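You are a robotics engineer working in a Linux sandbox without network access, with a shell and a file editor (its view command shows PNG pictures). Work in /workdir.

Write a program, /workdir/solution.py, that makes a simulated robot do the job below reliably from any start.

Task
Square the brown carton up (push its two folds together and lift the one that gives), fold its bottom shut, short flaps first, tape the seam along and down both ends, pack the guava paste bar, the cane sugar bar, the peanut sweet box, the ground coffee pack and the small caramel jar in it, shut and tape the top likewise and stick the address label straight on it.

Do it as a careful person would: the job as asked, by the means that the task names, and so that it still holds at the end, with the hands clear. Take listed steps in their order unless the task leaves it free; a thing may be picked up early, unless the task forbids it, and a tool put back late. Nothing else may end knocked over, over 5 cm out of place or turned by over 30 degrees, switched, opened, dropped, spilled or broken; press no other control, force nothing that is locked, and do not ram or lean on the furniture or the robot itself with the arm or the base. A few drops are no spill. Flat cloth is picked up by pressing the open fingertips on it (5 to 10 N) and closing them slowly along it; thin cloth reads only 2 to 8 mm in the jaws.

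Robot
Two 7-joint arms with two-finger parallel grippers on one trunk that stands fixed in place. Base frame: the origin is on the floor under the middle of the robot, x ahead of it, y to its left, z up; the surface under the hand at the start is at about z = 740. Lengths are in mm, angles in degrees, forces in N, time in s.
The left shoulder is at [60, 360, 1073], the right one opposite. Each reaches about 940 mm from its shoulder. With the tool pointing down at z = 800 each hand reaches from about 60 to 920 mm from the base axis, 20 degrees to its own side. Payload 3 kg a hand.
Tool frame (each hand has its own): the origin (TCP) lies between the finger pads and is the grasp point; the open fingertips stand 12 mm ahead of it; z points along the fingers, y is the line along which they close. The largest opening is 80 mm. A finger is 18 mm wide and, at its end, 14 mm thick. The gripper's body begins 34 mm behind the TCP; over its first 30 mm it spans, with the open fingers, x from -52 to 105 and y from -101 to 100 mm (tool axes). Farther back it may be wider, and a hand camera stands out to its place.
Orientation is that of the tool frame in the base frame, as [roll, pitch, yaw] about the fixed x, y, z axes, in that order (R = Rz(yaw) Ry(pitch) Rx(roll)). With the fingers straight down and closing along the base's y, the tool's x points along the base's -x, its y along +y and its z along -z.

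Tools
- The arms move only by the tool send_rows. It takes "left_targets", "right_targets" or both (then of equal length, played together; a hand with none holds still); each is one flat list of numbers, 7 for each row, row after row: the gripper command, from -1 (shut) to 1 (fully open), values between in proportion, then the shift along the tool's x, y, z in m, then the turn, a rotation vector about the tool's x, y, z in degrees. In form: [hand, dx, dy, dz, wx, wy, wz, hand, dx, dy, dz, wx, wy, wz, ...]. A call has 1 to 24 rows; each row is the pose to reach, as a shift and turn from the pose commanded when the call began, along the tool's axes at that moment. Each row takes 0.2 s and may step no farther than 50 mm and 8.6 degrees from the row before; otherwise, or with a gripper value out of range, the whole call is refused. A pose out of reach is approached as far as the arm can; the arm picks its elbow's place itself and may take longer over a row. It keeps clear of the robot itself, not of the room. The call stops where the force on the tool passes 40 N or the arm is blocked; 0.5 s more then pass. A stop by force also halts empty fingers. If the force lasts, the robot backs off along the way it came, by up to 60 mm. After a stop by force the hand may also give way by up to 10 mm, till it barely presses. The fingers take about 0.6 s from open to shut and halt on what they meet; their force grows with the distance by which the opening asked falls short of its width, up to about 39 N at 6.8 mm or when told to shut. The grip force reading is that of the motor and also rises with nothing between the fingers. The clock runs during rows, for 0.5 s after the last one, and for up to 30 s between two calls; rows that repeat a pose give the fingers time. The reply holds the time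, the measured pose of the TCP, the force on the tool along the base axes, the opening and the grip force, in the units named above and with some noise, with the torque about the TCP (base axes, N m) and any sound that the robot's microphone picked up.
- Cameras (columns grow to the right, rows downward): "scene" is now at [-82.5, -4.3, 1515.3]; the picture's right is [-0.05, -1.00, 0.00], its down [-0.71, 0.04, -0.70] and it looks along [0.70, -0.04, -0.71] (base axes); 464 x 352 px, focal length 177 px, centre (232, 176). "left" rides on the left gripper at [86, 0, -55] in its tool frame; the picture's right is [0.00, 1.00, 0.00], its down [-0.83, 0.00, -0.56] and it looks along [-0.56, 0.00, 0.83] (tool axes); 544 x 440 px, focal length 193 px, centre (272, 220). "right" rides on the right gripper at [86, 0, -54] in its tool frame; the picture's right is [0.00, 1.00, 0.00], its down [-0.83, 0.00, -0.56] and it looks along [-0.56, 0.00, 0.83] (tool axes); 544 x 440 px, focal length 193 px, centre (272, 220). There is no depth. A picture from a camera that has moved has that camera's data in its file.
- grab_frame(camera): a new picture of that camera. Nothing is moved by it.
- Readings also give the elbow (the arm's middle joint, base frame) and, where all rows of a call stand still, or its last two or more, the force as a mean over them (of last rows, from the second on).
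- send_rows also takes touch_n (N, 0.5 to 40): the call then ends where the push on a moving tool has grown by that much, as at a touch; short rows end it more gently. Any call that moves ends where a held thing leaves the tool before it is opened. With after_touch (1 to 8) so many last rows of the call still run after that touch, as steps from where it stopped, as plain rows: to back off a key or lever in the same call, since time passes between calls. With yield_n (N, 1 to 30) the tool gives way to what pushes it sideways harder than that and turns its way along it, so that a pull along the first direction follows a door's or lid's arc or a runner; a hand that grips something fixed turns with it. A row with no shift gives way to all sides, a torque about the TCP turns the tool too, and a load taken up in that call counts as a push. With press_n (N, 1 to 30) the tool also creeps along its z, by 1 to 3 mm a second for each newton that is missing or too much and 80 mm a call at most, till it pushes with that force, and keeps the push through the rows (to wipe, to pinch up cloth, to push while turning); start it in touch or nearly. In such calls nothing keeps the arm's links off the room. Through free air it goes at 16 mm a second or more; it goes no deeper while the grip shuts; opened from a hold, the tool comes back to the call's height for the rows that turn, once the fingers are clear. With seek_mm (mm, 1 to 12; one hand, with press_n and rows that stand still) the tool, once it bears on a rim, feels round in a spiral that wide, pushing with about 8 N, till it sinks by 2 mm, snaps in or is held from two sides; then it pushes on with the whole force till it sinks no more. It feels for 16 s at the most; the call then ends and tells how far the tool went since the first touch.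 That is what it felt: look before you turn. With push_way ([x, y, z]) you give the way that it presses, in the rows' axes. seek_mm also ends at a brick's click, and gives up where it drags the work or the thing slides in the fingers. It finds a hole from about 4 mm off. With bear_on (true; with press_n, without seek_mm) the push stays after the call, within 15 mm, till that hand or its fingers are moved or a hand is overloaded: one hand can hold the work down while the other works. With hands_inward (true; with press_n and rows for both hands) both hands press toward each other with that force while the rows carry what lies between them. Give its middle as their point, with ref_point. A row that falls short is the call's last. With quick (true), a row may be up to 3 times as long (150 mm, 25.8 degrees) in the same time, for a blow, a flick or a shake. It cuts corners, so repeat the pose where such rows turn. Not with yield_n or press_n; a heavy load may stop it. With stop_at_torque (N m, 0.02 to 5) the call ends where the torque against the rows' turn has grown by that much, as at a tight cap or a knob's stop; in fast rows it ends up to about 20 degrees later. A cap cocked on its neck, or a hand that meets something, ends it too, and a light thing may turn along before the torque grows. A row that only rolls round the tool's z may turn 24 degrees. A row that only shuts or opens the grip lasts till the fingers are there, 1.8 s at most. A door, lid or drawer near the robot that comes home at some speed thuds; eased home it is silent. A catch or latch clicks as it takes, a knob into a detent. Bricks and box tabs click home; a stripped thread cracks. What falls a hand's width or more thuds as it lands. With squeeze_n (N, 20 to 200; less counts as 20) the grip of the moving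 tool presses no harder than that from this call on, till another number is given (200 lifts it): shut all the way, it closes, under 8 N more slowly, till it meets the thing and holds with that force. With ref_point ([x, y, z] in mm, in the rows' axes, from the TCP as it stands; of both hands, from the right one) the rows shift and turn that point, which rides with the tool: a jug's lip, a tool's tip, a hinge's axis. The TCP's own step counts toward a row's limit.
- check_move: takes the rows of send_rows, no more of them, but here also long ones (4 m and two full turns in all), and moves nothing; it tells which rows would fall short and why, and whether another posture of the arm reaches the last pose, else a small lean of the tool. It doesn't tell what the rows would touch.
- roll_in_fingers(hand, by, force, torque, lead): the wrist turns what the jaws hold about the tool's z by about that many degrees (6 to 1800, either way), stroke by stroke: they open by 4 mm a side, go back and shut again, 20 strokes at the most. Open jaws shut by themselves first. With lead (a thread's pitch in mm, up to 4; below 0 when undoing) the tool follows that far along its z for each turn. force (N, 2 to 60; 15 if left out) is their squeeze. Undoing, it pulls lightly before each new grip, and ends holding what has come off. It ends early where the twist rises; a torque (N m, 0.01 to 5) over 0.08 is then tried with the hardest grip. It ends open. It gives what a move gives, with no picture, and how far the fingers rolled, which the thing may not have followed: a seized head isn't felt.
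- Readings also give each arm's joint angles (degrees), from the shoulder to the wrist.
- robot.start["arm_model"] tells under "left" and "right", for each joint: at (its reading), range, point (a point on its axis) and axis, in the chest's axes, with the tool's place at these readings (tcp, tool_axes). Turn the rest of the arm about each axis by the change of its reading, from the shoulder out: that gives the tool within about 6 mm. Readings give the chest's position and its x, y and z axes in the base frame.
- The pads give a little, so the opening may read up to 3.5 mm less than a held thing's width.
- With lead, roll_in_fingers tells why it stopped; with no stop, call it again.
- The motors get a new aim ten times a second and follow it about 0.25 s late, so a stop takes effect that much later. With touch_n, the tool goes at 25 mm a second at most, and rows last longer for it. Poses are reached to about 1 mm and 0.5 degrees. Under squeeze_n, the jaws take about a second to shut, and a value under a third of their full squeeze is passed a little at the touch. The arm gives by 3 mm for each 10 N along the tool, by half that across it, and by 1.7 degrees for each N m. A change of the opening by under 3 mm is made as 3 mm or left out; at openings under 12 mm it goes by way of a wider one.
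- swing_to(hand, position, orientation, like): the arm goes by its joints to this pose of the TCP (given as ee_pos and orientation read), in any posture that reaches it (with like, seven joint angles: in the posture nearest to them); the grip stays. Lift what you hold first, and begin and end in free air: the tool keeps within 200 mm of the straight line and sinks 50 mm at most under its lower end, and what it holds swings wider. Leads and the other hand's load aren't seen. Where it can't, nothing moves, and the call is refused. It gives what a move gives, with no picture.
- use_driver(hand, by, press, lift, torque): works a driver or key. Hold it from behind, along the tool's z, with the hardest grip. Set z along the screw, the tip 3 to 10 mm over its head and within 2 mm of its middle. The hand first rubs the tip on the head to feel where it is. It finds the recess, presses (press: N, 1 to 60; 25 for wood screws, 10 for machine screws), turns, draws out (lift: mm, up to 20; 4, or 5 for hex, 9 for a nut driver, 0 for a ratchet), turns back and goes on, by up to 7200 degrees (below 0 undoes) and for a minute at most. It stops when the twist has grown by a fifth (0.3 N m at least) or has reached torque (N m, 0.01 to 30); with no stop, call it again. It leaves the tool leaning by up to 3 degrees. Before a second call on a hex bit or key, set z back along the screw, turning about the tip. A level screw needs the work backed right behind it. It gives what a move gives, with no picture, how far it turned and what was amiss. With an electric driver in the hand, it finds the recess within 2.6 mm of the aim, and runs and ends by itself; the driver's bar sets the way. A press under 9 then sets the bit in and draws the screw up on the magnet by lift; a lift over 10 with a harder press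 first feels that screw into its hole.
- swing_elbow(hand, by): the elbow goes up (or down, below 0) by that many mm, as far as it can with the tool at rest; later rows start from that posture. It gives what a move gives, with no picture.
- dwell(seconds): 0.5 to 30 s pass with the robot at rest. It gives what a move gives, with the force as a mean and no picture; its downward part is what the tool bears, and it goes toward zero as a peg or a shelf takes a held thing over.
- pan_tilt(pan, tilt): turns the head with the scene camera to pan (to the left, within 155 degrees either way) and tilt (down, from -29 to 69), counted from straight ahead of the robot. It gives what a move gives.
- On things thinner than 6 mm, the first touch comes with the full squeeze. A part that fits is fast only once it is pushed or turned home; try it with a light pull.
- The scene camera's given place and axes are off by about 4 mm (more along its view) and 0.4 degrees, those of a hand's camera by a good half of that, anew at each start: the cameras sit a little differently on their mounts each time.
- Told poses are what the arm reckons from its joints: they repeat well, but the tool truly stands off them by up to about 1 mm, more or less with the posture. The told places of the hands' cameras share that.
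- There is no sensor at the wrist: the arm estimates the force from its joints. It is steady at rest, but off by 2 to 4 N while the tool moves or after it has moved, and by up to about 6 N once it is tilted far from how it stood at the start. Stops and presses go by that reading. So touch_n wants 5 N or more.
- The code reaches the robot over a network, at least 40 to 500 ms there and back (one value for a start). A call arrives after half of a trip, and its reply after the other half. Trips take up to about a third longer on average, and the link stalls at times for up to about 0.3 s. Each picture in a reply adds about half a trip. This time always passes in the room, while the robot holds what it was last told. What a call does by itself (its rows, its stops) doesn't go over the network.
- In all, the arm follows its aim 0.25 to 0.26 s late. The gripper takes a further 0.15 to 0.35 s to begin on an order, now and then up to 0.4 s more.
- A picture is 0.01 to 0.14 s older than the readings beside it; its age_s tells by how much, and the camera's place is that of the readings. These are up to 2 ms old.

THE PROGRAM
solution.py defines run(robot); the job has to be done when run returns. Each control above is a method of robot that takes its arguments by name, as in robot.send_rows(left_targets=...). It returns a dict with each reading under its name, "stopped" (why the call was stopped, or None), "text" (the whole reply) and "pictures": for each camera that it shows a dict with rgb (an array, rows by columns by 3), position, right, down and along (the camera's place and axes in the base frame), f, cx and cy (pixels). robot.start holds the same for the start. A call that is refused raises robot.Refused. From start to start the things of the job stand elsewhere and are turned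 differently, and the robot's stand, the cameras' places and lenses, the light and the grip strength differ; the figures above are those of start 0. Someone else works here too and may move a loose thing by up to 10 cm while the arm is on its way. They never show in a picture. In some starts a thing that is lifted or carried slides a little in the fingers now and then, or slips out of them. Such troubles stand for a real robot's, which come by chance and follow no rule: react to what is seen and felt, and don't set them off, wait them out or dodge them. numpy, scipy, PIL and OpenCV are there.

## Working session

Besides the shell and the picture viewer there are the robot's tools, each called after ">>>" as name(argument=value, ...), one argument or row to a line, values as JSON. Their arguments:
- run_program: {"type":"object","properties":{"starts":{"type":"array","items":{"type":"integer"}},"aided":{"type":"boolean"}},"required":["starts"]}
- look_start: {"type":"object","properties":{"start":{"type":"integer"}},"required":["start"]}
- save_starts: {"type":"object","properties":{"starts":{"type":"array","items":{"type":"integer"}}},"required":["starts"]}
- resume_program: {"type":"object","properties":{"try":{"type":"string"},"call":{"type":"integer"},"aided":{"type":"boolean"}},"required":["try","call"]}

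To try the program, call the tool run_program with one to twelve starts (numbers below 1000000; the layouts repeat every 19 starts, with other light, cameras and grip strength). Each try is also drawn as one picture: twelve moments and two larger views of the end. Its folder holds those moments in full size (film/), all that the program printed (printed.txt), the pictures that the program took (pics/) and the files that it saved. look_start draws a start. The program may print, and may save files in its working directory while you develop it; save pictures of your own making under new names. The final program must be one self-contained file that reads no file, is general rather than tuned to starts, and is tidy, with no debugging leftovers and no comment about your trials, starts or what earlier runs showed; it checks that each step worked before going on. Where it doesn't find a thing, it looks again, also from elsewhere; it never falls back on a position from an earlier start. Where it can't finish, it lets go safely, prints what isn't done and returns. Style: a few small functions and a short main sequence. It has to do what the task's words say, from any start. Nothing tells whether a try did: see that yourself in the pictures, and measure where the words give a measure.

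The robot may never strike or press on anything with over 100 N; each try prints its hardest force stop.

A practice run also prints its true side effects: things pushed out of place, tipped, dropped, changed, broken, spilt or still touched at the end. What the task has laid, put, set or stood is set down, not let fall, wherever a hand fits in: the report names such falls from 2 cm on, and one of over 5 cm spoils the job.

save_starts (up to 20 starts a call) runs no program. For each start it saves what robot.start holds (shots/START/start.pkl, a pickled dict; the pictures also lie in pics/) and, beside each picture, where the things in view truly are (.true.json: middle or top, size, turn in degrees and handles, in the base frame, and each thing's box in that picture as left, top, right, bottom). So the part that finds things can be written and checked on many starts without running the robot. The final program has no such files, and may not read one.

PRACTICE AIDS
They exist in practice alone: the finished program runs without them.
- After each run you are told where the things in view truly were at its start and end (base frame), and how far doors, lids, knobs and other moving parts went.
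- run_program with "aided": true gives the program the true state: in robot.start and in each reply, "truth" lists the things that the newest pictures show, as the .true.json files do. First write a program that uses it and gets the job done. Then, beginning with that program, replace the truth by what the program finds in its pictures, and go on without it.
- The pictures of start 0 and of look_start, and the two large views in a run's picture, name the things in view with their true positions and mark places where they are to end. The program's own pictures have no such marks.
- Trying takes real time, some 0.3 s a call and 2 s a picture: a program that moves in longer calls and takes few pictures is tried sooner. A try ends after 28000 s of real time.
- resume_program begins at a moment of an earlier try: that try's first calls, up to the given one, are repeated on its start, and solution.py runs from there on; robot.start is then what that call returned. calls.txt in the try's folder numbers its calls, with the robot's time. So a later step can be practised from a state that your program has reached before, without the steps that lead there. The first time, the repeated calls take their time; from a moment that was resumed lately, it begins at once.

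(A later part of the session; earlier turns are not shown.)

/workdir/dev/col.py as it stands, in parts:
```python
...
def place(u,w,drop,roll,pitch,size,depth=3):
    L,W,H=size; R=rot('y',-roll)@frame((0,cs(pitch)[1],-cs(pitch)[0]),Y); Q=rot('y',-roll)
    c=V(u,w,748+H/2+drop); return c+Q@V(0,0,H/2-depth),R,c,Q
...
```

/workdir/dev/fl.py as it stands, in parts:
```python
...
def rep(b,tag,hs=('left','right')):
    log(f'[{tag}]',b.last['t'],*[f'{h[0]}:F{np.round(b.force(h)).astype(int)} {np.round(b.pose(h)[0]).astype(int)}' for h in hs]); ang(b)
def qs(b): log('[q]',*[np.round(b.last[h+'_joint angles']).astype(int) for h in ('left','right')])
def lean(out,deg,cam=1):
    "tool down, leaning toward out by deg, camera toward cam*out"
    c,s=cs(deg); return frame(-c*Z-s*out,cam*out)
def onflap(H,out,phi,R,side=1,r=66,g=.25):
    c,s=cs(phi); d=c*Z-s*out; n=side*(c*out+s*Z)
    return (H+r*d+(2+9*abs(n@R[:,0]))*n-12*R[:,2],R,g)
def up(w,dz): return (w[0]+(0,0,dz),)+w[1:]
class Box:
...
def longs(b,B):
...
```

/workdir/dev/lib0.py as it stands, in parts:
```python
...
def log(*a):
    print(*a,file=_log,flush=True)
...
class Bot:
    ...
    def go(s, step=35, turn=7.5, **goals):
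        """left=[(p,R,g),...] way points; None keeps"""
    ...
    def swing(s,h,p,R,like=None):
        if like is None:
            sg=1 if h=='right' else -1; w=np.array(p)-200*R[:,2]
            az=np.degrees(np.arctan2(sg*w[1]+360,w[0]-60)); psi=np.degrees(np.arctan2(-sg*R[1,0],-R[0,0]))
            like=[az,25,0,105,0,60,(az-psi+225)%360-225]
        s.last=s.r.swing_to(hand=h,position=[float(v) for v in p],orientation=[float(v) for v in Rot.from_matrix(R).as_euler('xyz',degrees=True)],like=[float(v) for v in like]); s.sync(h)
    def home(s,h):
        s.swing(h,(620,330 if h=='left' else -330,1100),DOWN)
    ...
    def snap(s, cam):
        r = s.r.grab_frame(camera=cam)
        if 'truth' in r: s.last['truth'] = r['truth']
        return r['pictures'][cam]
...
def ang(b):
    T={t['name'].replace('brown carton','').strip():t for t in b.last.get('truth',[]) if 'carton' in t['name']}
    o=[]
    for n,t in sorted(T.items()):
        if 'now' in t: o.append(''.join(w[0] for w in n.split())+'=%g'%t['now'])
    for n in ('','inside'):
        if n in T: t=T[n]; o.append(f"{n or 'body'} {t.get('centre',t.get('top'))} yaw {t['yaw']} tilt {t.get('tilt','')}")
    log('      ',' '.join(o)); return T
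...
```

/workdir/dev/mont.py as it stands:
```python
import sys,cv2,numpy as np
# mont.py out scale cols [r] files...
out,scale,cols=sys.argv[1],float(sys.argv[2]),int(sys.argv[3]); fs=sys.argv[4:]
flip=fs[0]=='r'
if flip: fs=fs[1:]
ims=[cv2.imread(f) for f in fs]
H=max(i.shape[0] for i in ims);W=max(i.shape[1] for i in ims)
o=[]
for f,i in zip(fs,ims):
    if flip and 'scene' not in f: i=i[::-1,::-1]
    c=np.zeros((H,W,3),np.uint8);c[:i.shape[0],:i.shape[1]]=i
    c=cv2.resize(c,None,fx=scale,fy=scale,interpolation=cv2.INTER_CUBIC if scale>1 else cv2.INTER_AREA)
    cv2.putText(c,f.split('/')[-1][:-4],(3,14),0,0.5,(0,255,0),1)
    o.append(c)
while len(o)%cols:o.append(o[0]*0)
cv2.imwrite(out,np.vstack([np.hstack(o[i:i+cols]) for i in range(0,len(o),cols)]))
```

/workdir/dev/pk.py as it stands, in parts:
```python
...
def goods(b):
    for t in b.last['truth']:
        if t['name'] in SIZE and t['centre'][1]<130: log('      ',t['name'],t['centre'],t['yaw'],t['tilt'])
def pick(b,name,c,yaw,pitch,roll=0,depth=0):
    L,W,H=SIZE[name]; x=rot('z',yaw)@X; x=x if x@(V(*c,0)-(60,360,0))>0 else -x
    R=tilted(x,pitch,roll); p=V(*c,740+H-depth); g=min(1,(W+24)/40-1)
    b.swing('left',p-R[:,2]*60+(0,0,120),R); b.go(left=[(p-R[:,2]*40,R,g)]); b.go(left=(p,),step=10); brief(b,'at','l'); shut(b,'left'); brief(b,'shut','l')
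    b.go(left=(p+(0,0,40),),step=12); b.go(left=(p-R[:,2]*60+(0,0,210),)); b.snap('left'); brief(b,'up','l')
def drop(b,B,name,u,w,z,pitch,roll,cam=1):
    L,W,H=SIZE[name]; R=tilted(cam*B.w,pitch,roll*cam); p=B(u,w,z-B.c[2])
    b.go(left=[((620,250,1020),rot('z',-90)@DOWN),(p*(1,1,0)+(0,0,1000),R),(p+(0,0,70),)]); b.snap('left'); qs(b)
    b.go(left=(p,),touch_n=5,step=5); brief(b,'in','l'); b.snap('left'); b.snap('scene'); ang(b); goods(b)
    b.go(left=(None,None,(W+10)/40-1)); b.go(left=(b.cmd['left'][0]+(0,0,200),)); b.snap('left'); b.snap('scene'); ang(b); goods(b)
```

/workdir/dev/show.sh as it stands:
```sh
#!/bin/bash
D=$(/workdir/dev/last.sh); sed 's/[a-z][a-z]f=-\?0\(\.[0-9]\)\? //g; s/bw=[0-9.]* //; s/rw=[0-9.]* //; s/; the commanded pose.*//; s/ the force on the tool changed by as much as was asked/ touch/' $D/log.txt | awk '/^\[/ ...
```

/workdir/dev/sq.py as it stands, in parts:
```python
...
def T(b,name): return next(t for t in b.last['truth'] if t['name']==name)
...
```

```bash
cd /workdir/dev; cat tp.py fp.py pk.py e11.py tail.py; cat mk.sh sh.sh last.sh
```

```text
GA=50; FL=rot('z',180); GQ=rot('y',-26)@DOWN@FL; ROLLER=GQ.T@V(233-GA,-31,0)
def gunpose(B,u,z,g):
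    c,s=cs(g); R=frame(-B.w,-s*B.u-c*Z)@GQ
    return (B(u,0,z)-R@ROLLER,R,-1)
def shut(b,h): b.play({h:[(*b.cmd[h],-1)]*5})
def pick_gun(b,h,yaw,shift=25):
    G=rot('z',yaw); R=G@DOWN@FL; p=V(*h)+GA*G[:,0]
    if shift:
        b.go(right=[(p+(-60,0,300),G@RR,0),(p+(0,0,260),R,0),(p+(0,0,50),)]); b.go(right=(p+(0,0,16),),step=10); shut(b,'right')
        p=p+shift*G[:,1]; b.go(right=(p+(0,0,17),),step=8); b.go(right=(None,None,0)); b.snap('right')
    b.go(right=(p,G@GQ),step=6); brief(b,'gun','r'); b.snap('right'); shut(b,'right')
    b.go(right=(p+(0,0,30),),step=8); b.go(right=(p+(0,0,300),)); brief(b,'gun','r'); b.snap('right')
def look(b,eye,at,up=(0,0,-1),h='left'):
    p,R=b.cam_pose(V(*eye),at,up); b.go(**{h:(p,R)}); b.snap(h)
def rl(b,B,tag):
    p,R=b.pose('right'); log(f'[{tag}]',b.last['t'],'roller',B.R.T@(p+R@ROLLER-B.c),'F',B.R.T@b.force('right'),'T',np.round(B.R.T@b.last['right_wrist_torque'],2),'L',B.R.T@b.force('left'),b.last['right_width'],[x for x in b.last['text'].split('\n') if 'ound' in x or 'hear' in x]); ang(b)
def roll(b,B,ws,tag,step=8,**kw):
    b.go(right=[gunpose(B,*w) for w in ws],step=step,**kw); rl(b,B,tag)
def proll(b,B,ws,n,way,tag,step=8):
    "rows relative: keeps the offset that press_n has built up"
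    w0=gunpose(B,*ws[0]); d=b.cmd['right'][0]-w0[0]; d=way*(d@way)
    b.go(right=[(gunpose(B,*w)[0]+d,)+gunpose(B,*w)[1:] for w in ws],step=step,press_n=n,push_way=list(b.cmd['right'][1].T@way)); rl(b,B,tag)
def gun(b,B):
    b.snap('left'); b.snap('scene')
    try: t=T(b,'red tape gun')
    except StopIteration: return
    p,R=b.pose('right'); G=R@GQ.T
    log('    gun h',G.T@(V(*t['handles'][0])-p)+(GA,0,0),'c',G.T@(V(*t['centre'])-p)-(93-GA,21,0),t['yaw'],t['tilt'],b.last['right_finger_force'])
def elbow(b,z):
    b.last=b.r.swing_elbow(hand='right',by=float(z-b.last['right_elbow'][2])); log('[elbow]',b.last['right_elbow'],np.round(b.last['right_joint angles']),b.last['stopped'],[x for x in b.last['text'].split('\n') if not x.startswith(('t:','left_','right_','chest','head'))])
def arc(u0,z0,sg,phis,gs,pens):
    return [(u0+sg*(13-d)*cs(f)[1],z0+(13-d)*cs(f)[0],g) for f,g,d in zip(phis,gs,pens)]
def tape(b,B,ez=1120):
    p,R,_=gunpose(B,175,-50,62)
    b.go(right=[((780,-290,1130),gunpose(B,0,0,0)[1]),((*p[:2],1050),R)]); qs(b)
    b.swing('right',(*p[:2],1050),R,[-40,62,55,70,35,45,-35]); qs(b)
    Rh=lean(-B.u,10)
    b.go(left=[(B(-70,120,170),Rh,1),(B(-70,0,120),),(B(-70,0,75),)]); b.go(left=(B(-70,0,19),),step=8); rep(b,'h1')
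    hold(b,'left',24,10,bear_on=True,push_way=list(Rh.T@-Z)); rep(b,'hold'); qs(b)
    roll(b,B,[(175,-50,62),(152,-50,62)],'near',20); qs(b)
    b.go(right=gunpose(B,120,-50,62),touch_n=5,step=3); rl(b,B,'touch')
    p,R=b.pose('right'); u0=(p+R@ROLLER-B.c)@B.u; u1=u0-271
    roll(b,B,[(u0-5.5,-50,62)]*2+[(u0-5.5,-25,67),(u0-5.5,1,70)],'up',6)
    roll(b,B,[(u0+2,2,70),(u0,11,50),(u0-8,18,25)],'hop',12); elbow(b,ez)
    roll(b,B,[(u0-15,18,10)],'hop',12); elbow(b,ez)
    roll(b,B,[(u0-19,18,-4),(u0-19,15,-4)],'hop',12)
    proll(b,B,[(u0-19,15,-4)]*5,10,-Z,'land',10)
    proll(b,B,[(u0-19,15,-4),(25,15,-4)],10,-Z,'top',10); qs(b)
    if b.last['right_width']>23.3: raise Halt()
    b.go(left=(B(-70,0,40),),step=6)
    Rs=lean(B.w,30)
    b.go(left=[(B(-70,20,80),),(B(-50,90,80),Rs,-.5),(B(20,75,50),)]); b.go(left=(B(20,66,15),),step=6)
    hold(b,'left',20,8,bear_on=True,push_way=list(Rs.T@-Z)); rl(b,B,'hold')
    proll(b,B,[(25,15,-4),(u1+17,15,-4)],10,-Z,'top',10); qs(b)
    roll(b,B,[(u1+15,18,-4),(u1+2,14,-35),(u1-5,-3,-68)],'hop',12); qs(b)
    b.go(right=gunpose(B,u1+15,-3,-68),touch_n=5,step=2.5); rl(b,B,'touch')
    p,R=b.pose('right'); u1=(p+R@ROLLER-B.c)@B.u
    roll(b,B,[(u1+7,-3,-68)]*2+[(u1+7,-52,-70)],'down',6); qs(b)
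    return u1
HANDS=(('left',-1),('right',1))
def fpose(sg,c,yaw,roll,lam,gap):
    Q=rot('z',yaw)@rot('x',roll); n=sg*X; co,s=cs(lam)
    R=frame(-(co*n+s*Z),s*n-co*Z)
    return V(*c)+Q@(n*(123.6+9*abs(s)+gap)-12*R[:,2]),Q@R,1
def cpose(sg,c,yaw,roll,lam,gap):
    Q=rot('z',yaw); n=sg*unit((1,-1,0))
    return V(*c)+Q@(sg*V(120,-88.5,0)+n*(9-25+gap))+12*Z,Q@frame(-Z,n),.25
def hug(b,f,ws,gap,**kw):
    ws=np.array(ws,float); ws=[a+(c-a)*k/6 for a,c in zip(ws,ws[1:]) for k in range(1,7)] or ws
    b.go(**{h:[f(sg,w[:3],*w[3:],gap) for w in ws] for h,sg in HANDS},**kw)
def carry(b,f,ws,sq):
    a,e=ws[0],ws[-1]
    hug(b,f,[a],18); hug(b,f,[a],5,step=8); hug(b,f,[a],sq,step=2.5); rep(b,'squeeze')
    for k in zip(ws,ws[1:]): hug(b,f,k,sq,step=20,turn=6); b.snap('scene'); rep(b,'carried')
    qs(b); hug(b,f,[e],18,step=6)
    hug(b,f,[(*e[:2],1020,*e[3:])],18); b.snap('scene'); rep(b,'off')
def flip(b,B,m):
    x,y=B.c[:2]
    for h,sg in HANDS: b.swing(h,*cpose(sg,(x,y,1020),B.yaw,0,0,18)[:2])
    qs(b); hug(b,cpose,[(x,y,980,B.yaw,0,0)],18); carry(b,cpose,[(x,y,905,B.yaw,0,0),(*m,905,-90,0,0)],-1)
    hug(b,fpose,[(*m,1020,-90,0,8)],25); qs(b)
    carry(b,fpose,[(*m,848,-90,0,8),(*m,950,-90,0,8),(*m,950,-90,-90,0),(*m,950,-90,-180,-8),(*m,840,-90,-180,-8),(*m,821,-90,-180,-8)],-6)
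def turn(b,B,to,yaw):
    def P(c,yaw,z): 
        Q=rot('z',yaw); return (V(*c[:2],z)+Q@V(0,-86.5,0),Q@DOWN@FL)
    b.home('left'); b.swing('right',*P(B.c,B.yaw,1030)); b.go(right=P(B.c,B.yaw,980)+(0,)); b.go(right=P(B.c,B.yaw,908)); shut(b,'right'); brief(b,'pinch','r')
    b.go(right=[P(B.c[:2]+(V(*to)-B.c[:2])*k,B.yaw+(yaw-B.yaw)*k,910) for k in np.linspace(0,1,9)],step=12); rep(b,'turned')
    b.go(right=(None,None,0)); b.go(right=P(to,yaw,1030)); b.snap('scene'); rep(b,'off')
def put_gun(b,B,u1,p,yaw):
    roll(b,B,[(u1-15,-52,-55)],'off',6)
    b.go(left=[(B(20,90,100),),((560,350,1150),DOWN)])
    G=rot('z',yaw); R=G@rot('y',-25)@DOWN@FL
    b.go(right=[gunpose(B,u1-20,50,-70),(B(-120,0,100),rot('z',B.yaw)@GQ),((*p[:2],B.c[2]+70),R),((*p[:2],800),R)]); qs(b)
    b.go(right=((*p[:2],768),),step=6); brief(b,'down','r'); b.go(right=(None,None,0)); b.go(right=((*p[:2],1000),)); b.snap('right'); b.home('right')
def splay2(b,B,out,d,dz,to=-100):
    P=lambda sg,t: onflap(B.c+sg*out*d+(0,0,dz),sg*out,t,lean(sg*out,0),-1)
    sl=1 if out[1]>0 else -1
    both=lambda ts,dz=0: dict(left=[up(P(sl,t),dz) for t in ts],right=[up(P(-sl,t),dz) for t in ts])
    w=both([12],70)
    for h in w: b.swing(h,w[h][0][0]+(0,60 if h=='left' else -60,60),w[h][0][1])
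    b.go(**w); b.go(**both([12]+list(range(8,to-1,-6)))); rep(b,'splay')
    b.go(**both([-80,-60,-40])); b.go(**both([-40],90)); b.snap('scene'); rep(b,'rel')
SIZE={'guava paste bar':(95,48,32),'cane sugar bar':(85,50,28),'peanut sweet box':(90,45,34),'ground coffee pack':(95,52,38),'small caramel jar':(52,52,60)}
def tilted(x,pitch,roll=0):
    "tool down with the camera toward x and raised by pitch; rolled about x"
    c,s=cs(pitch); return rot(x,roll)@frame(s*x-c*Z,x)
def goods(b):
    for t in b.last['truth']:
        if t['name'] in SIZE and t['centre'][1]<130: log('      ',t['name'],t['centre'],t['yaw'],t['tilt'])
def pick(b,name,c,yaw,pitch,roll=0,depth=0):
    L,W,H=SIZE[name]; x=rot('z',yaw)@X; x=x if x@(V(*c,0)-(60,360,0))>0 else -x
    R=tilted(x,pitch,roll); p=V(*c,740+H-depth); g=min(1,(W+24)/40-1)
    b.swing('left',p-R[:,2]*60+(0,0,120),R); b.go(left=[(p-R[:,2]*40,R,g)]); b.go(left=(p,),step=10); brief(b,'at','l'); shut(b,'left'); brief(b,'shut','l')
    b.go(left=(p+(0,0,40),),step=12); b.go(left=(p-R[:,2]*60+(0,0,210),)); b.snap('left'); brief(b,'up','l')
def drop(b,B,name,u,w,z,pitch,roll,cam=1):
    L,W,H=SIZE[name]; R=tilted(cam*B.w,pitch,roll*cam); p=B(u,w,z-B.c[2])
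    b.go(left=[((620,250,1020),rot('z',-90)@DOWN),(p*(1,1,0)+(0,0,1000),R),(p+(0,0,70),)]); b.snap('left'); qs(b)
    b.go(left=(p,),touch_n=5,step=5); brief(b,'in','l'); b.snap('left'); b.snap('scene'); ang(b); goods(b)
    b.go(left=(None,None,(W+10)/40-1)); b.go(left=(b.cmd['left'][0]+(0,0,200),)); b.snap('left'); b.snap('scene'); ang(b); goods(b)
def rel(b,name,tag):
    b.snap('left'); p,R=b.pose('left')
    try: t=T(b,name); log(tag,b.last['t'],R.T@(V(*t['centre'])-p),t['tilt'],b.last['left_width'],b.last['left_finger_force'],b.force('left'))
    except StopIteration: log(tag,'none')
def main(b):
    n='cane sugar bar'; c=(648,271); yaw=-12
    for k in range(8):
        L,W,H=SIZE[n]; x=rot('z',yaw)@X; R=tilted(x,26); p=V(*c,740+H-3)
        if k==0: b.swing('left',p-R[:,2]*60+(0,0,120),R)
        b.go(left=[(p-R[:,2]*40,R,.85)]); b.go(left=(p,),step=10); shut(b,'left'); rel(b,n,'shut')
        b.go(left=(p+(0,0,40),),step=12); rel(b,n,'40')
        try:
            b.go(left=(p-R[:,2]*60+(0,0,210),)); rel(b,n,'210')
            b.go(left=(p+(0,0,20),)); rel(b,n,'20'); b.go(left=(p+(0,0,1),),step=6)
        except Halt: pass
        b.go(left=(None,None,.85)); b.go(left=(p+(0,0,100),)); b.snap('left'); t=T(b,n); c=t['centre'][:2]; yaw=(t['yaw']+90)%180-90
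def run(robot):
    b=Bot(robot)
    try: main(b)
    except Halt: b.say('HALT'); b.snap('scene'); ang(b); b.snap('left'); b.snap('right')
#!/bin/bash
cd /workdir/dev; cat "$@" > ../solution.py; python3 -m py_compile ../solution.py && echo built
#!/bin/bash
cd /workdir/dev; ./show.sh 900 | tail -n +${1:-1} | sed 's/body \[[^]]*\] yaw [^ ]* tilt [^ ]* //g; s/stops so far: [0-9]*, the hardest at [0-9]* N//; s/ tilt  */ /g; s/inside/in/g; s/(the readings are from after the stop)//; s/out of reach, approached as far as the arm can/OOR/;s/  */ /g' | cut -c1-${2:-260}
#!/bin/bash
ls -d /workdir/runs/*/ | sort -V | tail -${1:-1} | head -1
```

>>> resume_program(
  try="077_start36",
  call=228,
  aided=true,
)

```text
start 36: the program ran to its end; ended at 623 s after 105 calls; force stops 0; side effects: none; picture: runs/078_start36/film.png
truly, at the start (base frame, mm): brown carton middle [710.0, 75.0, 742.0], turned -90.0 degrees; guava paste bar middle [888.0, 256.0, 756.0], turned 135.0 degrees; brown carton inside top [665.0, 75.0, 828.0], turned -90.0 degrees; cane sugar bar middle [648.0, 271.0, 754.0], turned -12.0 degrees; peanut sweet box middle [821.0, 438.0, 757.0], turned -116.0 degrees; ground coffee pack middle [712.0, 410.0, 759.0], turned -14.0 degrees; small caramel jar middle [658.0, 490.0, 770.0], turned -168.0 degrees; address label middle [695.0, -485.0, 815.0], turned -90.0 degrees; brown carton back bottom flap middle [616.0, -95.0, 752.0], turned to 0.0 degrees (shut 90.0, open 0.0); brown carton back wall middle [710.0, -95.0, 752.0], turned to 178.0 degrees (shut 90.0, open 0.0); red tape gun middle [724.0, -316.0, 769.0], turned 2.0 degrees; brown carton front bottom flap middle [616.0, 75.0, 742.0], turned to 0.0 degrees (shut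 90.0, open 0.0); brown carton back top flap middle [804.0, -95.0, 752.0], turned to 0.0 degrees (shut 90.0, open 0.0); brown carton left bottom flap middle [620.0, 110.0, 749.0], turned to 0.0 degrees (shut 90.0, open 0.0)
truly, at the end (base frame, mm): brown carton middle [562.0, -90.0, 792.0], turned 133.0 degrees; guava paste bar middle [643.0, -9.0, 760.0], turned -136.0 degrees; brown carton inside top [626.0, -31.0, 748.0], turned 133.0 degrees; cane sugar bar middle [642.0, 282.0, 754.0], turned -8.0 degrees; peanut sweet box middle [562.0, 20.0, 764.0], turned -135.0 degrees; ground coffee pack middle [669.0, -91.0, 766.0], turned 42.0 degrees; small caramel jar middle [658.0, 490.0, 770.0], turned -168.0 degrees; address label middle [695.0, -485.0, 815.0], turned -90.0 degrees; brown carton right top flap middle [518.0, 84.0, 867.0], turned to -49.3 degrees (shut 90.0, open 0.0); brown carton back top flap middle [709.0, 54.0, 872.0], turned to -48.4 degrees (shut 90.0, open 0.0); brown carton right wall middle [541.0, 61.0, 792.0], turned to 87.9 degrees (shut 90.0, open 0.0); brown carton back wall middle [685.0, 33.0, 792.0], turned to 92.1 degrees (shut 90.0, open 0.0); brown carton right bottom flap middle [571.0, 30.0, 745.0], turned to 89.8 degrees (shut 90.0, open 0.0); brown carton back bottom flap middle [654.0, 3.0, 742.0], turned to 90.0 degrees (shut 90.0, open 0.0); brown carton left top flap middle [730.0, -141.0, 867.0], turned to -49.1 degrees (shut 90.0, open 0.0); brown carton front top flap middle [539.0, -112.0, 872.0], turned to -48.3 degrees (shut 90.0, open 0.0)
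truly, parts that move: brown carton back bottom flap turns from 90 (shut) to 0 (open) degrees: 0 at the start, 0 to 90 on the way, 90 at the end; brown carton back wall turns from 90 (shut) to 0 (open) degrees: 178 at the start, 92.1 to 178 on the way, 92.1 at the end; brown carton front bottom flap turns from 90 (shut) to 0 (open) degrees: 0 at the start, 0 to 90.1 on the way, 90.1 at the end; brown carton back top flap turns from 90 (shut) to 0 (open) degrees: 0 at the start, -48.4 to 0 on the way, -48.4 at the end; brown carton left bottom flap turns from 90 (shut) to 0 (open) degrees: 0 at the start, 0 to 89.8 on the way, 89.8 at the end; brown carton left top flap turns from 90 (shut) to 0 (open) degrees: -49.1 at the start, -49.1 to -49.1 on the way, -49.1 at the end; brown carton front top flap turns from 90 (shut) to 0 (open) degrees: -48.3 at the start, -48.3 to -48.3 on the way, -48.3 at the end; brown carton right top flap turns from 90 (shut) to 0 (open) degrees: -49.3 at the start, -49.3 to -49.3 on the way, -49.3 at the end
```

```bash
cd /workdir/dev; cat ../runs/078_start36/log.txt; tail -15 ../runs/078_start36/printed.txt | cut -c1-400; cat ../runs/077_start36/log.txt | tail -20 | cut -c1-300
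```

```text
shut 491.7 [-4.6 -0.1 10. ] 0 50.0 30.0 [-2.  -0.4 -0.6]
40 493.5 [-4.7 -0.4  9.4] 0 50.0 30.2 [-2.2 -0.1 -4.4]
210 496.0 [-4.9 -0.3  9.4] 0 50.0 30.0 [-1.8 -0.3 -3.2]
20 498.7 [-4.3  0.1 10.3] 0 50.0 29.8 [-1.3  1.3 -1.5]
shut 509.5 [-4.3 -0.2  9.8] 0 50.0 30.0 [-2.  -0.4 -0.1]
40 511.3 [-4.6  0.  10.2] 0 50.0 29.9 [-1.3  1.4 -2.8]
210 514.0 [-4.3  0.2  9.6] 0 50.0 29.9 [-2.1  0.6 -2.2]
20 517.3 [-4.1 -0.3 10.3] 0 50.0 29.8 [-2.2 -0.3 -1.7]
shut 529.4 [-3.2 -0.4 10.2] 0 50.0 30.9 [-2.4 -0.1 -1. ]
40 531.2 [-3.6 -0.8 10.5] 0 50.0 30.0 [-2.2 -0.1 -2.4]
!! ['stopped in row 4 (left hand): the held thing left the tool; the commanded pose is now the measured one'] {'left': array([637.4, 275.1, 902.8])}
shut 541.1 [-4.7 -0.3 10.2] 0 50.0 29.9 [-1.6 -0.3 -0.6]
40 542.9 [-4.7 -0.2 10. ] 0 50.0 29.9 [-1.7  0.4 -3.1]
210 545.3 [-4.8  0.   9.3] 0 50.0 29.9 [-1.2 -0.4 -1.1]
20 547.8 [-5.1 -0.6 10.3] 0 50.0 30.0 [-1.4 -0.1 -2.1]
shut 559.2 [-4.9 -0.2  9.9] 0 50.0 30.3 [-3.  -0.4  0. ]
40 561.0 [-4.1 -0.9 10.1] 0 50.0 29.7 [-1.8 -1.4 -3.3]
210 563.5 [-4.2 -0.4  9.6] 0 50.0 30.0 [-0.9  0.1 -3.8]
20 566.6 [-4.1 -0.6  9.7] 0 50.0 29.9 [-2.5  0.1 -1.5]
shut 578.8 [-5.4 -0.4  9.5] 0 50.0 29.8 [-1.5 -0.3 -0.9]
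40 580.6 [-4.7 -0.3  9.4] 0 50.0 30.1 [-0.8 -0.4 -3.8]
210 583.9 [-4.9 -0.8 10.1] 0 50.0 30.1 [-1.6 -0.2 -3.2]
20 586.5 [-4.3 -0.2  8.8] 0 50.0 30.0 [-1.3  0.3 -1.5]
shut 598.5 [-4.  -0.1 10.2] 0 50.0 29.9 [-2.7 -0.9 -2.2]
40 601.0 [-4.2  0.1  9.5] 0 50.0 29.8 [-2.2  0.5 -4.4]
!! ['stopped in row 4 (left hand): the held thing left the tool; the commanded pose is now the measured one'] {'left': array([636.1, 282.7, 919. ])}
shut 611.0 [-3.5  0.2  9.6] 0 50.0 29.8 [-1.6  0.1  0.3]
40 612.8 [-2.7  0.5  9.5] 0 50.0 29.9 [-2.4  1.9 -2.8]
210 615.3 [-3.7  0.4  9.5] 0 50.0 30.2 [-2.1  1.7 -2.2]
20 618.0 [-3.1 -0.4  9.8] 0 50.0 29.7 [-2.5  1.4 -2.8]
[shut] t=464.0 l:[888.  255.9 767.6] F[ 0.3 -0.1 -0.6] w47.9
[up] t=467.6 l:[ 870.1  275.9 1031.6] F[-1.1 -0.5 -3.3] w47.9
[q] [  3  50  43  93 -68  64 -60] [  6   1  -3 113   0  66   3]
[in] t=479.7 l:[642.8  -9.  778.3] F[-0.4  0.5 -3.2] w47.9
       bbf=90 btf=-48.4 bw=92.1 fbf=90.1 lbf=89.8 lw=87.9 rbf=89.8 rw=87.9 body [562.0, -90.0, 792.0] yaw 133.0 tilt 90 inside [626.0, -31.0, 748.0] yaw 133.0 tilt 
       guava paste bar [643.0, -9.0, 767.0] -136.0 0
       peanut sweet box [560.0, 22.0, 764.0] -136.0 0
       ground coffee pack [674.0, -96.0, 766.0] 44.0 0
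       bbf=90 btf=-48.4 bw=92.1 ftf=-48.3 ltf=-49.1 lw=87.9 rtf=-49.3 rw=87.9 body [562.0, -90.0, 792.0] yaw 133.0 tilt 90 inside [626.0, -31.0, 748.0] yaw 133.0 tilt 
       guava paste bar [643.0, -9.0, 760.0] -136.0 0
       peanut sweet box [560.0, 22.0, 764.0] -136.0 0
       ground coffee pack [674.0, -96.0, 766.0] 44.0 0
[at] t=490.4 l:[647.7 271.5 765.4] F[-1.4 -0.2 -0.2] w73.9
[shut] t=492.5 l:[647.7 271.2 765.3] F[-3.3  0.9 -0.1] w50.0
!! ['stopped in row 5 (left hand): the held thing left the tool; the commanded pose is now the measured one'] {'left': array([630.7, 274.3, 952. ])}
[HALT] t=495.7 stop=stopped in row 5 (left hand): the held thing left the tool; the commanded pose is now the measured one
    l [630.7, 274.3, 952.0] [180.0, -25.8, -11.9] F [-2.7, -0.3, -1.3] T [0.06, -0.39, 0.08] w 8.2 0.1 q [-43, 13, 48, 137, -31, 10, -161] err [0. 0. 0.]
    r [619.8, -330.0, 1099.9] [179.8, 0.2, -179.8] F [2.1, 1.3, 0.9] T [0.0, 0.22, -0.12] w 50.2 0.0 q [6, 1, -3, 113, 0, 66, 3] err [-0.1 -0.3  0.5]
     ['stopped in row 5 (left hand): the held thing left the tool; the commanded pose is now the measured one']
       bbf=90 btf=-48.4 bw=92.1 ftf=-48.3 ltf=-49.1 rbf=89.8 rtf=-49.3 rw=87.9 body [562.0, -90.0, 792.0] yaw 133.0 tilt 90 inside [626.0, -31.0, 748.0] yaw 133.0 tilt 
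```

```bash
cd /workdir/dev
cat > e12.py <<'E'
def fetch(b,name,pitch,depth,place):
    for k in range(4):
        b.snap('left'); b.snap('scene'); t=T(b,name); yaw=t['yaw']
        if 'jar' in name: yaw=10
        try:
            pick(b,name,t['centre'][:2],yaw,pitch,0,depth); place(); return
        except Halt:
            log('slip',name); b.go(left=(None,None,1)); b.home('left')
def main(b):
    B=Box((623.5,-28,843),-46)
    fetch(b,'cane sugar bar',26,3,lambda: drop(b,B,'cane sugar bar',0,27,803,26,0))
    fetch(b,'small caramel jar',26,5,lambda: drop(b,B,'small caramel jar',0,-51,803,26,0,-1))
    b.home('left'); b.snap('scene'); ang(b); goods(b)
E
./mk.sh lib0.py sq.py fl.py tp.py fp.py pk.py e12.py tail.py
```

```text
built
```

>>> resume_program(
  try="077_start36",
  call=228,
  aided=true,
)

```text
start 36: the program ran to its end; ended at 547 s after 40 calls; force stops 0; side effects: none; picture: runs/079_start36/film.png
truly, at the start (base frame, mm): brown carton middle [710.0, 75.0, 742.0], turned -90.0 degrees; guava paste bar middle [888.0, 256.0, 756.0], turned 135.0 degrees; brown carton inside top [665.0, 75.0, 828.0], turned -90.0 degrees; cane sugar bar middle [648.0, 271.0, 754.0], turned -12.0 degrees; peanut sweet box middle [821.0, 438.0, 757.0], turned -116.0 degrees; ground coffee pack middle [712.0, 410.0, 759.0], turned -14.0 degrees; small caramel jar middle [658.0, 490.0, 770.0], turned -168.0 degrees; address label middle [695.0, -485.0, 815.0], turned -90.0 degrees; brown carton back bottom flap middle [616.0, -95.0, 752.0], turned to 0.0 degrees (shut 90.0, open 0.0); brown carton back wall middle [710.0, -95.0, 752.0], turned to 178.0 degrees (shut 90.0, open 0.0); red tape gun middle [724.0, -316.0, 769.0],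 turned 2.0 degrees; brown carton front bottom flap middle [616.0, 75.0, 742.0], turned to 0.0 degrees (shut 90.0, open 0.0); brown carton back top flap middle [804.0, -95.0, 752.0], turned to 0.0 degrees (shut 90.0, open 0.0); brown carton left bottom flap middle [620.0, 110.0, 749.0], turned to 0.0 degrees (shut 90.0, open 0.0)
truly, at the end (base frame, mm): brown carton middle [568.0, -85.0, 792.0], turned 132.0 degrees; guava paste bar middle [650.0, -5.0, 760.0], turned -137.0 degrees; brown carton inside top [633.0, -27.0, 748.0], turned 132.0 degrees; cane sugar bar middle [643.0, -10.0, 790.0], turned 44.0 degrees; peanut sweet box middle [569.0, 25.0, 764.0], turned -136.0 degrees; ground coffee pack middle [675.0, -88.0, 766.0], turned 41.0 degrees; small caramel jar middle [589.0, -62.0, 773.0], turned 50.0 degrees; address label middle [695.0, -485.0, 815.0], turned -90.0 degrees; brown carton left top flap middle [735.0, -139.0, 867.0], turned to -49.1 degrees (shut 90.0, open 0.0); brown carton front top flap middle [544.0, -107.0, 872.0], turned to -48.5 degrees (shut 90.0, open 0.0); brown carton right top flap middle [526.0, 89.0, 867.0], turned to -49.3 degrees (shut 90.0, open 0.0); red tape gun middle [724.0, -290.0, 769.0], turned 3.0 degrees; brown carton back top flap middle [717.0, 57.0, 872.0], turned to -48.3 degrees (shut 90.0, open 0.0); label feeder middle [721.0, -485.0, 777.0], turned -90.0 degrees; brown carton left wall middle [712.0, -115.0, 792.0], turned to 87.9 degrees (shut 90.0, open 0.0); brown carton right wall middle [549.0, 66.0, 792.0], turned to 87.9 degrees (shut 90.0, open 0.0)
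truly, parts that move: brown carton back bottom flap turns from 90 (shut) to 0 (open) degrees: 0 at the start, 0 to 90 on the way, 90 at the end; brown carton back wall turns from 90 (shut) to 0 (open) degrees: 178 at the start, 92.1 to 178 on the way, 92.1 at the end; brown carton front bottom flap turns from 90 (shut) to 0 (open) degrees: 0 at the start, 0 to 90.1 on the way, 90.1 at the end; brown carton back top flap turns from 90 (shut) to 0 (open) degrees: 0 at the start, -48.4 to 0 on the way, -48.3 at the end; brown carton left bottom flap turns from 90 (shut) to 0 (open) degrees: 0 at the start, 0 to 89.8 on the way, 89.8 at the end; brown carton front top flap turns from 90 (shut) to 0 (open) degrees: -48.3 at the start, -48.5 to -48.3 on the way, -48.5 at the end; brown carton right top flap turns from 90 (shut) to 0 (open) degrees: -49.3 at the start, -49.3 to -49.3 on the way, -49.3 at the end; brown carton left top flap turns from 90 (shut) to 0 (open) degrees: -49.1 at the start, -49.1 to -49.1 on the way, -49.1 at the end
```

```bash
cd /workdir/dev; ./sh.sh 1 200; ls $(./last.sh)pics | tail -30 | tr '\n' ' '
```

```text
[at] t=490.2 l:[648.4 271.3 764.5] F[-1.7 -0.4 -0.8] w73.9
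[shut] t=492.5 l:[648.3 271.1 764.2] F[-1.5 0.1 -0.1] w50.0
[up] t=497.2 l:[ 623.2 275.3 1027.2] F[-1.2 0.9 -1.9] w50.0
[q] [ -98 -56 125 96 24 45 -109] [ 6 1 -3 113 0 66 3]
!! ['the left forearm leant on something, up to 5 N'] {'left': array([641.3, -9.9, 803.5])}
[in] t=508.1 l:[641.3 -9.9 803.5] F[-1. 1.6 -0.7] w50.0 the left forearm leant on something, up to 5 N | bbf=90 btf=-48.3 fbf=90.1 lbf=89.8 lw=87.9 rbf=89.8 in [631.0, -28.0, 748.0] yaw 132.0 | guava 
!! ['the left forearm leant on something, up to 5 N'] {'left': array([642.6, -9.3, 803.4])} | bbf=90 btf=-48.3 ftf=-48.5 ltf=-49.1 lw=87.9 rtf=-49.3 in [633.0, -27.0, 748.0] yaw 132.0 | guava paste ba
[at] t=520.6 l:[658.2 489.5 795.7] F[-2.7 1.1 -1.8] w75.8
[shut] t=522.7 l:[658.1 489.7 795.4] F[-2.7 1.2 -1.7] w50.9
[up] t=526.4 l:[ 632.1 486. 1058.4] F[-1.5 0.7 -4.7] w50.9
[q] [ 7 44 32 93 5 54 73] [ 6 1 -3 113 0 66 3]
[in] t=539.3 l:[587. -63.4 802.5] F[-0.3 -0.6 -0.3] w50.9 | bbf=90 fbf=90.1 ftf=-48.5 lbf=89.8 lw=87.9 rbf=89.8 in [633.0, -27.0, 748.0] yaw 132.0 | guava paste bar [650.0, -5.0, 760.0] -137.0 0 | can
288_left.json 288_left.png 291_left.json 291_left.png 293_left.json 293_left.png 294_scene.json 294_scene.png 297_left.json 297_left.png 298_scene.json 298_scene.png 299_left.json 299_left.png 300_scene.json 300_scene.png 307_left.json 307_left.png 310_left.json 310_left.png 312_left.json 312_left.png 313_scene.json 313_scene.png 316_left.json 316_left.png 317_scene.json 317_scene.png 319_scene.json 319_scene.png 
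```

```bash
cd /workdir/dev; P=$(./last.sh)pics; python3 mont.py /tmp/m.png 1.0 3 $P/291_left.png $P/299_left.png $P/310_left.png $P/316_left.png $P/319_scene.png $P/294_scene.png
```

```text
(no output)
```

View /tmp/m.png

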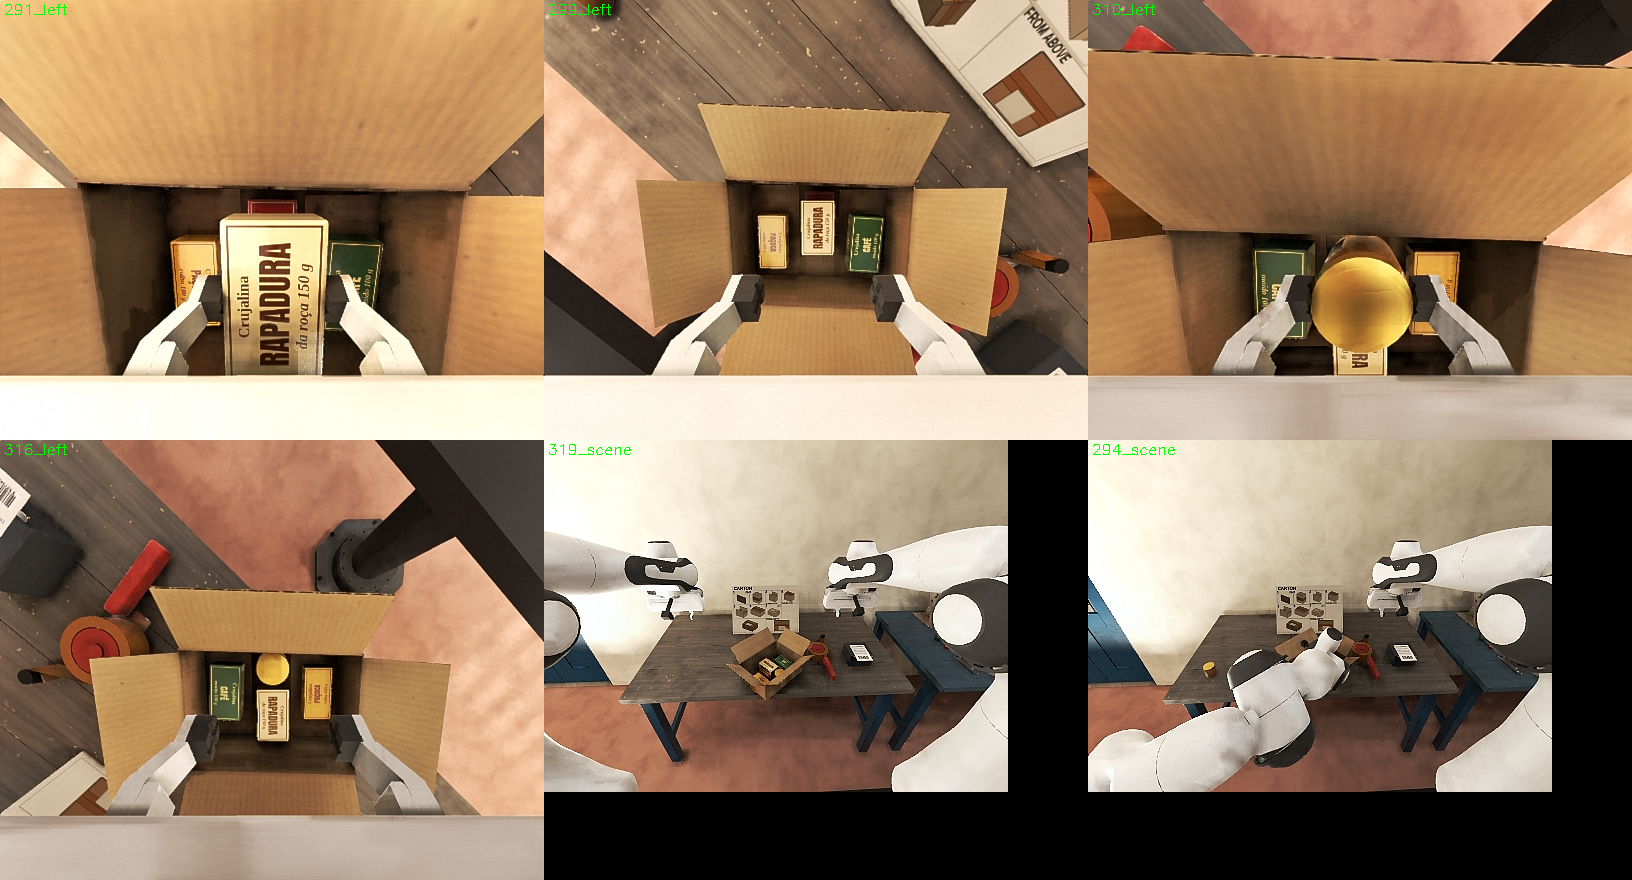

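```bash
cd /workdir/dev; tail -3 ../runs/079_start36/calls.txt
cat > e13.py <<'E'
def shorts2(b,B,top=125):
    def P(sg,t): return onflap(B(sg*122,0,-4),sg*B.u,t,lean(sg*B.u,np.interp(t,[0,60,105,135],[-8 if sg>0 else 15,12,15,2])),r=np.interp(t,[0,90,135,150],[68,58,50,44]))
    both=lambda ts,dz=0: dict(left=[up(P(-1,t),dz) for t in ts],right=[up(P(1,t),dz) for t in ts])
    b.swing('left',B(-215,0,160),P(-1,-66)[1]); b.swing('right',B(215,0,160),P(1,-66)[1]); qs(b)
    b.go(left=(B(-215,0,35),None,.25),right=(B(215,0,35),None,.25)); qs(b)
    b.go(**both(range(-66,-9,7))); rep(b,'-10'); b.go(**both(range(-10,106,5))); rep(b,'short105')
    b.go(**both(list(range(110,top+1,5)))); rep(b,'short'); qs(b)
    b.go(**both(range(top,40,-10))); b.go(left=[up(P(-1,45),60),(B(-120,100,150),)],right=[up(P(1,45),60),(B(120,-150,150),)]); b.snap('scene'); rep(b,'rel')
def main(b):
    B=Box((632,-27,843),-47)
    shorts2(b,B); longs(b,B); goods(b)
    b.home('left'); b.home('right'); b.snap('scene'); b.snap('right'); ang(b); log(T(b,'red tape gun'))
E
./mk.sh lib0.py sq.py fl.py tp.py fp.py pk.py e13.py tail.py
```

```text
266 543.8 s grab_frame
267 546.7 s swing_to
268 546.9 s grab_frame
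built
```

>>> resume_program(
  try="079_start36",
  call=268,
  aided=true,
)

```text
start 36: the program ran to its end; ended at 608 s after 28 calls; force stops 0; side effects: none; picture: runs/080_start36/film.png
truly, at the start (base frame, mm): brown carton middle [710.0, 75.0, 742.0], turned -90.0 degrees; guava paste bar middle [888.0, 256.0, 756.0], turned 135.0 degrees; brown carton inside top [665.0, 75.0, 828.0], turned -90.0 degrees; cane sugar bar middle [648.0, 271.0, 754.0], turned -12.0 degrees; peanut sweet box middle [821.0, 438.0, 757.0], turned -116.0 degrees; ground coffee pack middle [712.0, 410.0, 759.0], turned -14.0 degrees; small caramel jar middle [658.0, 490.0, 770.0], turned -168.0 degrees; address label middle [695.0, -485.0, 815.0], turned -90.0 degrees; brown carton back bottom flap middle [616.0, -95.0, 752.0], turned to 0.0 degrees (shut 90.0, open 0.0); brown carton back wall middle [710.0, -95.0, 752.0], turned to 178.0 degrees (shut 90.0, open 0.0); red tape gun middle [724.0, -316.0, 769.0], turned 2.0 degrees; brown carton front bottom flap middle [616.0, 75.0, 742.0], turned to 0.0 degrees (shut 90.0, open 0.0); brown carton back top flap middle [804.0, -95.0, 752.0], turned to 0.0 degrees (shut 90.0, open 0.0); brown carton left bottom flap middle [620.0, 110.0, 749.0], turned to 0.0 degrees (shut 90.0, open 0.0)
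truly, at the end (base frame, mm): brown carton middle [600.0, -30.0, 792.0], turned 133.0 degrees; guava paste bar middle [681.0, 50.0, 759.0], turned -135.0 degrees; brown carton inside top [663.0, 29.0, 748.0], turned 133.0 degrees; cane sugar bar middle [674.0, 45.0, 789.0], turned 45.0 degrees; peanut sweet box middle [600.0, 78.0, 764.0], turned -135.0 degrees; ground coffee pack middle [708.0, -33.0, 766.0], turned 42.0 degrees; address label middle [695.0, -485.0, 815.0], turned -90.0 degrees; brown carton right top flap middle [605.0, 94.0, 860.0], turned to 61.0 degrees (shut 90.0, open 0.0); brown carton back top flap middle [746.0, 115.0, 872.0], turned to -48.5 degrees (shut 90.0, open 0.0); red tape gun middle [724.0, -290.0, 769.0], turned 3.0 degrees; brown carton front top flap middle [598.0, -32.0, 886.0], turned to -4.1 degrees (shut 90.0, open 0.0); label feeder middle [721.0, -485.0, 777.0], turned -90.0 degrees; brown carton right wall middle [578.0, 120.0, 792.0], turned to 87.9 degrees (shut 90.0, open 0.0); brown carton left top flap middle [716.0, -29.0, 856.0], turned to 67.5 degrees (shut 90.0, open 0.0); brown carton back wall middle [722.0, 93.0, 792.0], turned to 92.1 degrees (shut 90.0, open 0.0); brown carton right bottom flap middle [608.0, 90.0, 745.0], turned to 89.7 degrees (shut 90.0, open 0.0)
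truly, parts that move: brown carton back bottom flap turns from 90 (shut) to 0 (open) degrees: 0 at the start, 0 to 90 on the way, 90 at the end; brown carton back wall turns from 90 (shut) to 0 (open) degrees: 178 at the start, 92.1 to 178 on the way, 92.1 at the end; brown carton front bottom flap turns from 90 (shut) to 0 (open) degrees: 0 at the start, 0 to 90.1 on the way, 90 at the end; brown carton back top flap turns from 90 (shut) to 0 (open) degrees: 0 at the start, -82.4 to 0 on the way, -48.5 at the end; brown carton left bottom flap turns from 90 (shut) to 0 (open) degrees: 0 at the start, 0 to 89.8 on the way, 89.7 at the end; brown carton front top flap turns from 90 (shut) to 0 (open) degrees: -48.3 at the start, -48.5 to 12 on the way, -4.1 at the end; brown carton right top flap turns from 90 (shut) to 0 (open) degrees: -49.3 at the start, -49.3 to 117.6 on the way, 61 at the end; brown carton left top flap turns from 90 (shut) to 0 (open) degrees: -49.1 at the start, -49.1 to 128 on the way, 67.5 at the end
```

```bash
cd /workdir/dev; ./sh.sh 1 220; tail -1 $(./last.sh)calls.txt
```

```text
[q] [ -8 -14 36 146 24 33 -37] [ 17 36 -2 77 -6 63 -115]
[q] [ -8 8 35 150 4 9 -24] [ 18 45 -4 82 -6 50 -114]
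[-10] 556.4 l:F[-4 1 -1] [530 80 916] r:F[1 0 2] [ 729 -132 916] | btf=-48.3 ftf=-48.4 lbf=89.8 ltf=-15.6 lw=87.9 rbf=89.8 rtf=2 in [626.0, -17.0, 748.0] yaw 131.0 
[short105] 562.0 l:F[ 0 -2 2] [585 23 844] r:F[-3 3 6] [678 -75 845] | fbf=90 lbf=89.7 ltf=105.4 lw=87.9 rbf=89.7 rtf=100.1 in [626.0, -17.0, 748.0] yaw 131.0 
[short] 563.5 l:F[ 2 -2 2] [580 29 827] r:F[-5 6 7] [682 -78 831] | fbf=90 lbf=89.7 ltf=128 lw=87.9 rbf=89.7 rtf=117.6 in [626.0, -17.0, 748.0] yaw 131.0 
[q] [ 13 32 19 117 -17 28 -4] [ 20 42 3 93 6 48 -114]
[rel] 568.1 l:F[-2 -1 0] [624 130 994] r:F[2 4 1] [ 604 -217 993] | btf=-48.3 ftf=-48.4 ltf=67.5 lw=87.9 rbf=89.7 rtf=61.1 in [626.0, -17.0, 748.0] yaw 131.0 
[hold] 575.8 l:F[ 4 -3 4] [662 -1 852] r:F[0 0 2] [ 492 -156 863] | bbf=90 btf=-48.3 ftf=-48.4 lbf=89.7 ltf=91.4 lw=87.9 rtf=68.8 in [624.0, -14.0, 748.0] yaw 132.0 
[r0] 579.2 l:F[ 1 -3 5] [662 0 852] r:F[-2 0 2] [558 -98 920] | bbf=90 btf=-48.3 ftf=-1.5 lbf=89.7 ltf=91.6 lw=87.9 rtf=69.1 in [623.0, -13.0, 748.0] yaw 132.0 
[r24] 580.7 l:F[1 0 3] [662 1 851] r:F[-2 -3 3] [575 -78 912] | bbf=90 btf=-48.3 ftf=11.9 lbf=89.7 ltf=92.7 lw=87.9 rtf=69.1 in [630.0, -5.0, 748.0] yaw 133.0 
[r48] 582.3 l:F[1 0 2] [661 0 851] r:F[-4 -3 4] [591 -65 891] | bbf=90 fbf=90 ftf=12 lbf=89.7 ltf=93 lw=87.9 rtf=69.2 in [647.0, 13.0, 748.0] yaw 133.0 
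[r72] 583.8 l:F[ 2 -2 2] [661 0 851] r:F[-4 -3 4] [596 -60 874] | bbf=90 fbf=90 ftf=12 lbf=89.7 ltf=93.2 lw=87.9 rtf=69.2 in [654.0, 20.0, 748.0] yaw 133.0 
[r90] 585.3 l:F[0 0 2] [661 1 851] r:F[-6 -3 5] [600 -57 858] | bbf=90 fbf=90 ftf=11.1 lbf=89.7 ltf=92.9 lw=87.9 rtf=67.9 in [660.0, 27.0, 748.0] yaw 133.0 
[q] [ 5 47 32 89 -29 52 -90] [-18 45 52 132 25 -30 -59]
[left off] 588.4 l:F[0 2 5] [772 104 865] r:F[-1 0 2] [600 -56 858] | bbf=90 btf=-82.4 fbf=90 ltf=67.5 lw=87.9 rtf=61 in [663.0, 29.0, 748.0] yaw 133.0 
[l0] 591.7 l:F[-1 -1 0] [706 43 919] r:F[-2 1 3] [600 -56 857] | btf=-48.5 fbf=90 lbf=89.7 ltf=67.2 lw=87.9 rtf=61 in [663.0, 29.0, 748.0] yaw 133.0 
[l54] 594.2 l:F[-2 -1 5] [671 9 887] r:F[-3 0 3] [600 -56 858] | btf=-58 fbf=90 lbf=89.7 ltf=67.2 lw=87.9 rtf=61 in [663.0, 29.0, 748.0] yaw 133.0 
[l90] 596.8 l:F[-3 3 23] [668 4 869] r:F[-1 2 3] [600 -55 858] | bbf=90 fbf=90 ftf=-1.5 lbf=89.7 ltf=79.9 lw=87.9 rtf=61 in [663.0, 29.0, 748.0] yaw 133.0 
[q] [ -7 64 46 70 -3 74 -112] [-17 45 52 132 25 -29 -58]
[rel] 600.4 l:F[-1 0 0] [742 75 993] r:F[0 1 2] [ 522 -129 993] | bbf=90 btf=-48.5 ftf=-4.1 lbf=89.7 ltf=67.5 lw=87.9 rtf=61 in [663.0, 29.0, 748.0] yaw 133.0 | guava paste bar [681.0, 50.0, 759.0] -135.0 0 | cane sugar 
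{'name': 'red tape gun', 'centre': [724.0, -290.0, 769.0], 'size': [307.0, 125.0, 58.0], 'yaw': 3.0, 'tilt': 0, 'foot_top_z': [740.0, 798.0], 'handles': [[632.0, -312.0, 769.0]]}
296 607.3 s grab_frame
```

```bash
cd /workdir/dev
cat > e13.py <<'E'
def tb(b):
    for c in ('scene','left','right'):
        b.snap(c)
        try: t=T(b,'brown carton inside'); return Box((*t['top'][:2],843),t['yaw']-180+.5)
        except StopIteration: pass
def shorts2(b,B,top=127):
    def P(sg,t): return onflap(B(sg*122,0,-4),sg*B.u,t,lean(sg*B.u,np.interp(t,[-60,0,60,105,135],[0,0,12,15,2])),r=np.interp(t,[0,90,135,150],[68,58,50,44]))
    both=lambda ts,dz=0: dict(left=[up(P(-1,t),dz) for t in ts],right=[up(P(1,t),dz) for t in ts])
    b.swing('left',B(-215,0,160),P(-1,-66)[1]); b.swing('right',B(215,0,160),P(1,-66)[1]); qs(b); rep(b,'sw')
    b.go(left=(B(-215,0,35),None,.25),right=(B(215,0,35),None,.25)); qs(b); rep(b,'dn')
    for t in (-66,-45,-24): b.go(**both(range(t,t+15,7))); rep(b,str(t+14))
    b.go(**both(range(-10,106,5))); rep(b,'short105')
    b.go(**both(list(range(110,top+1,4)))); rep(b,'short'); qs(b)
    b.go(**both(range(top,40,-10))); b.go(left=[up(P(-1,45),60),(B(-120,100,150),)],right=[up(P(1,45),60),(B(120,-150,150),)]); b.snap('scene'); rep(b,'rel')
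def main(b):
    shorts2(b,tb(b)); longs(b,tb(b)); goods(b)
    b.home('left'); b.home('right'); b.snap('scene'); b.snap('right'); ang(b)
E
./mk.sh lib0.py sq.py fl.py tp.py fp.py pk.py e13.py tail.py
```

```text
built
```

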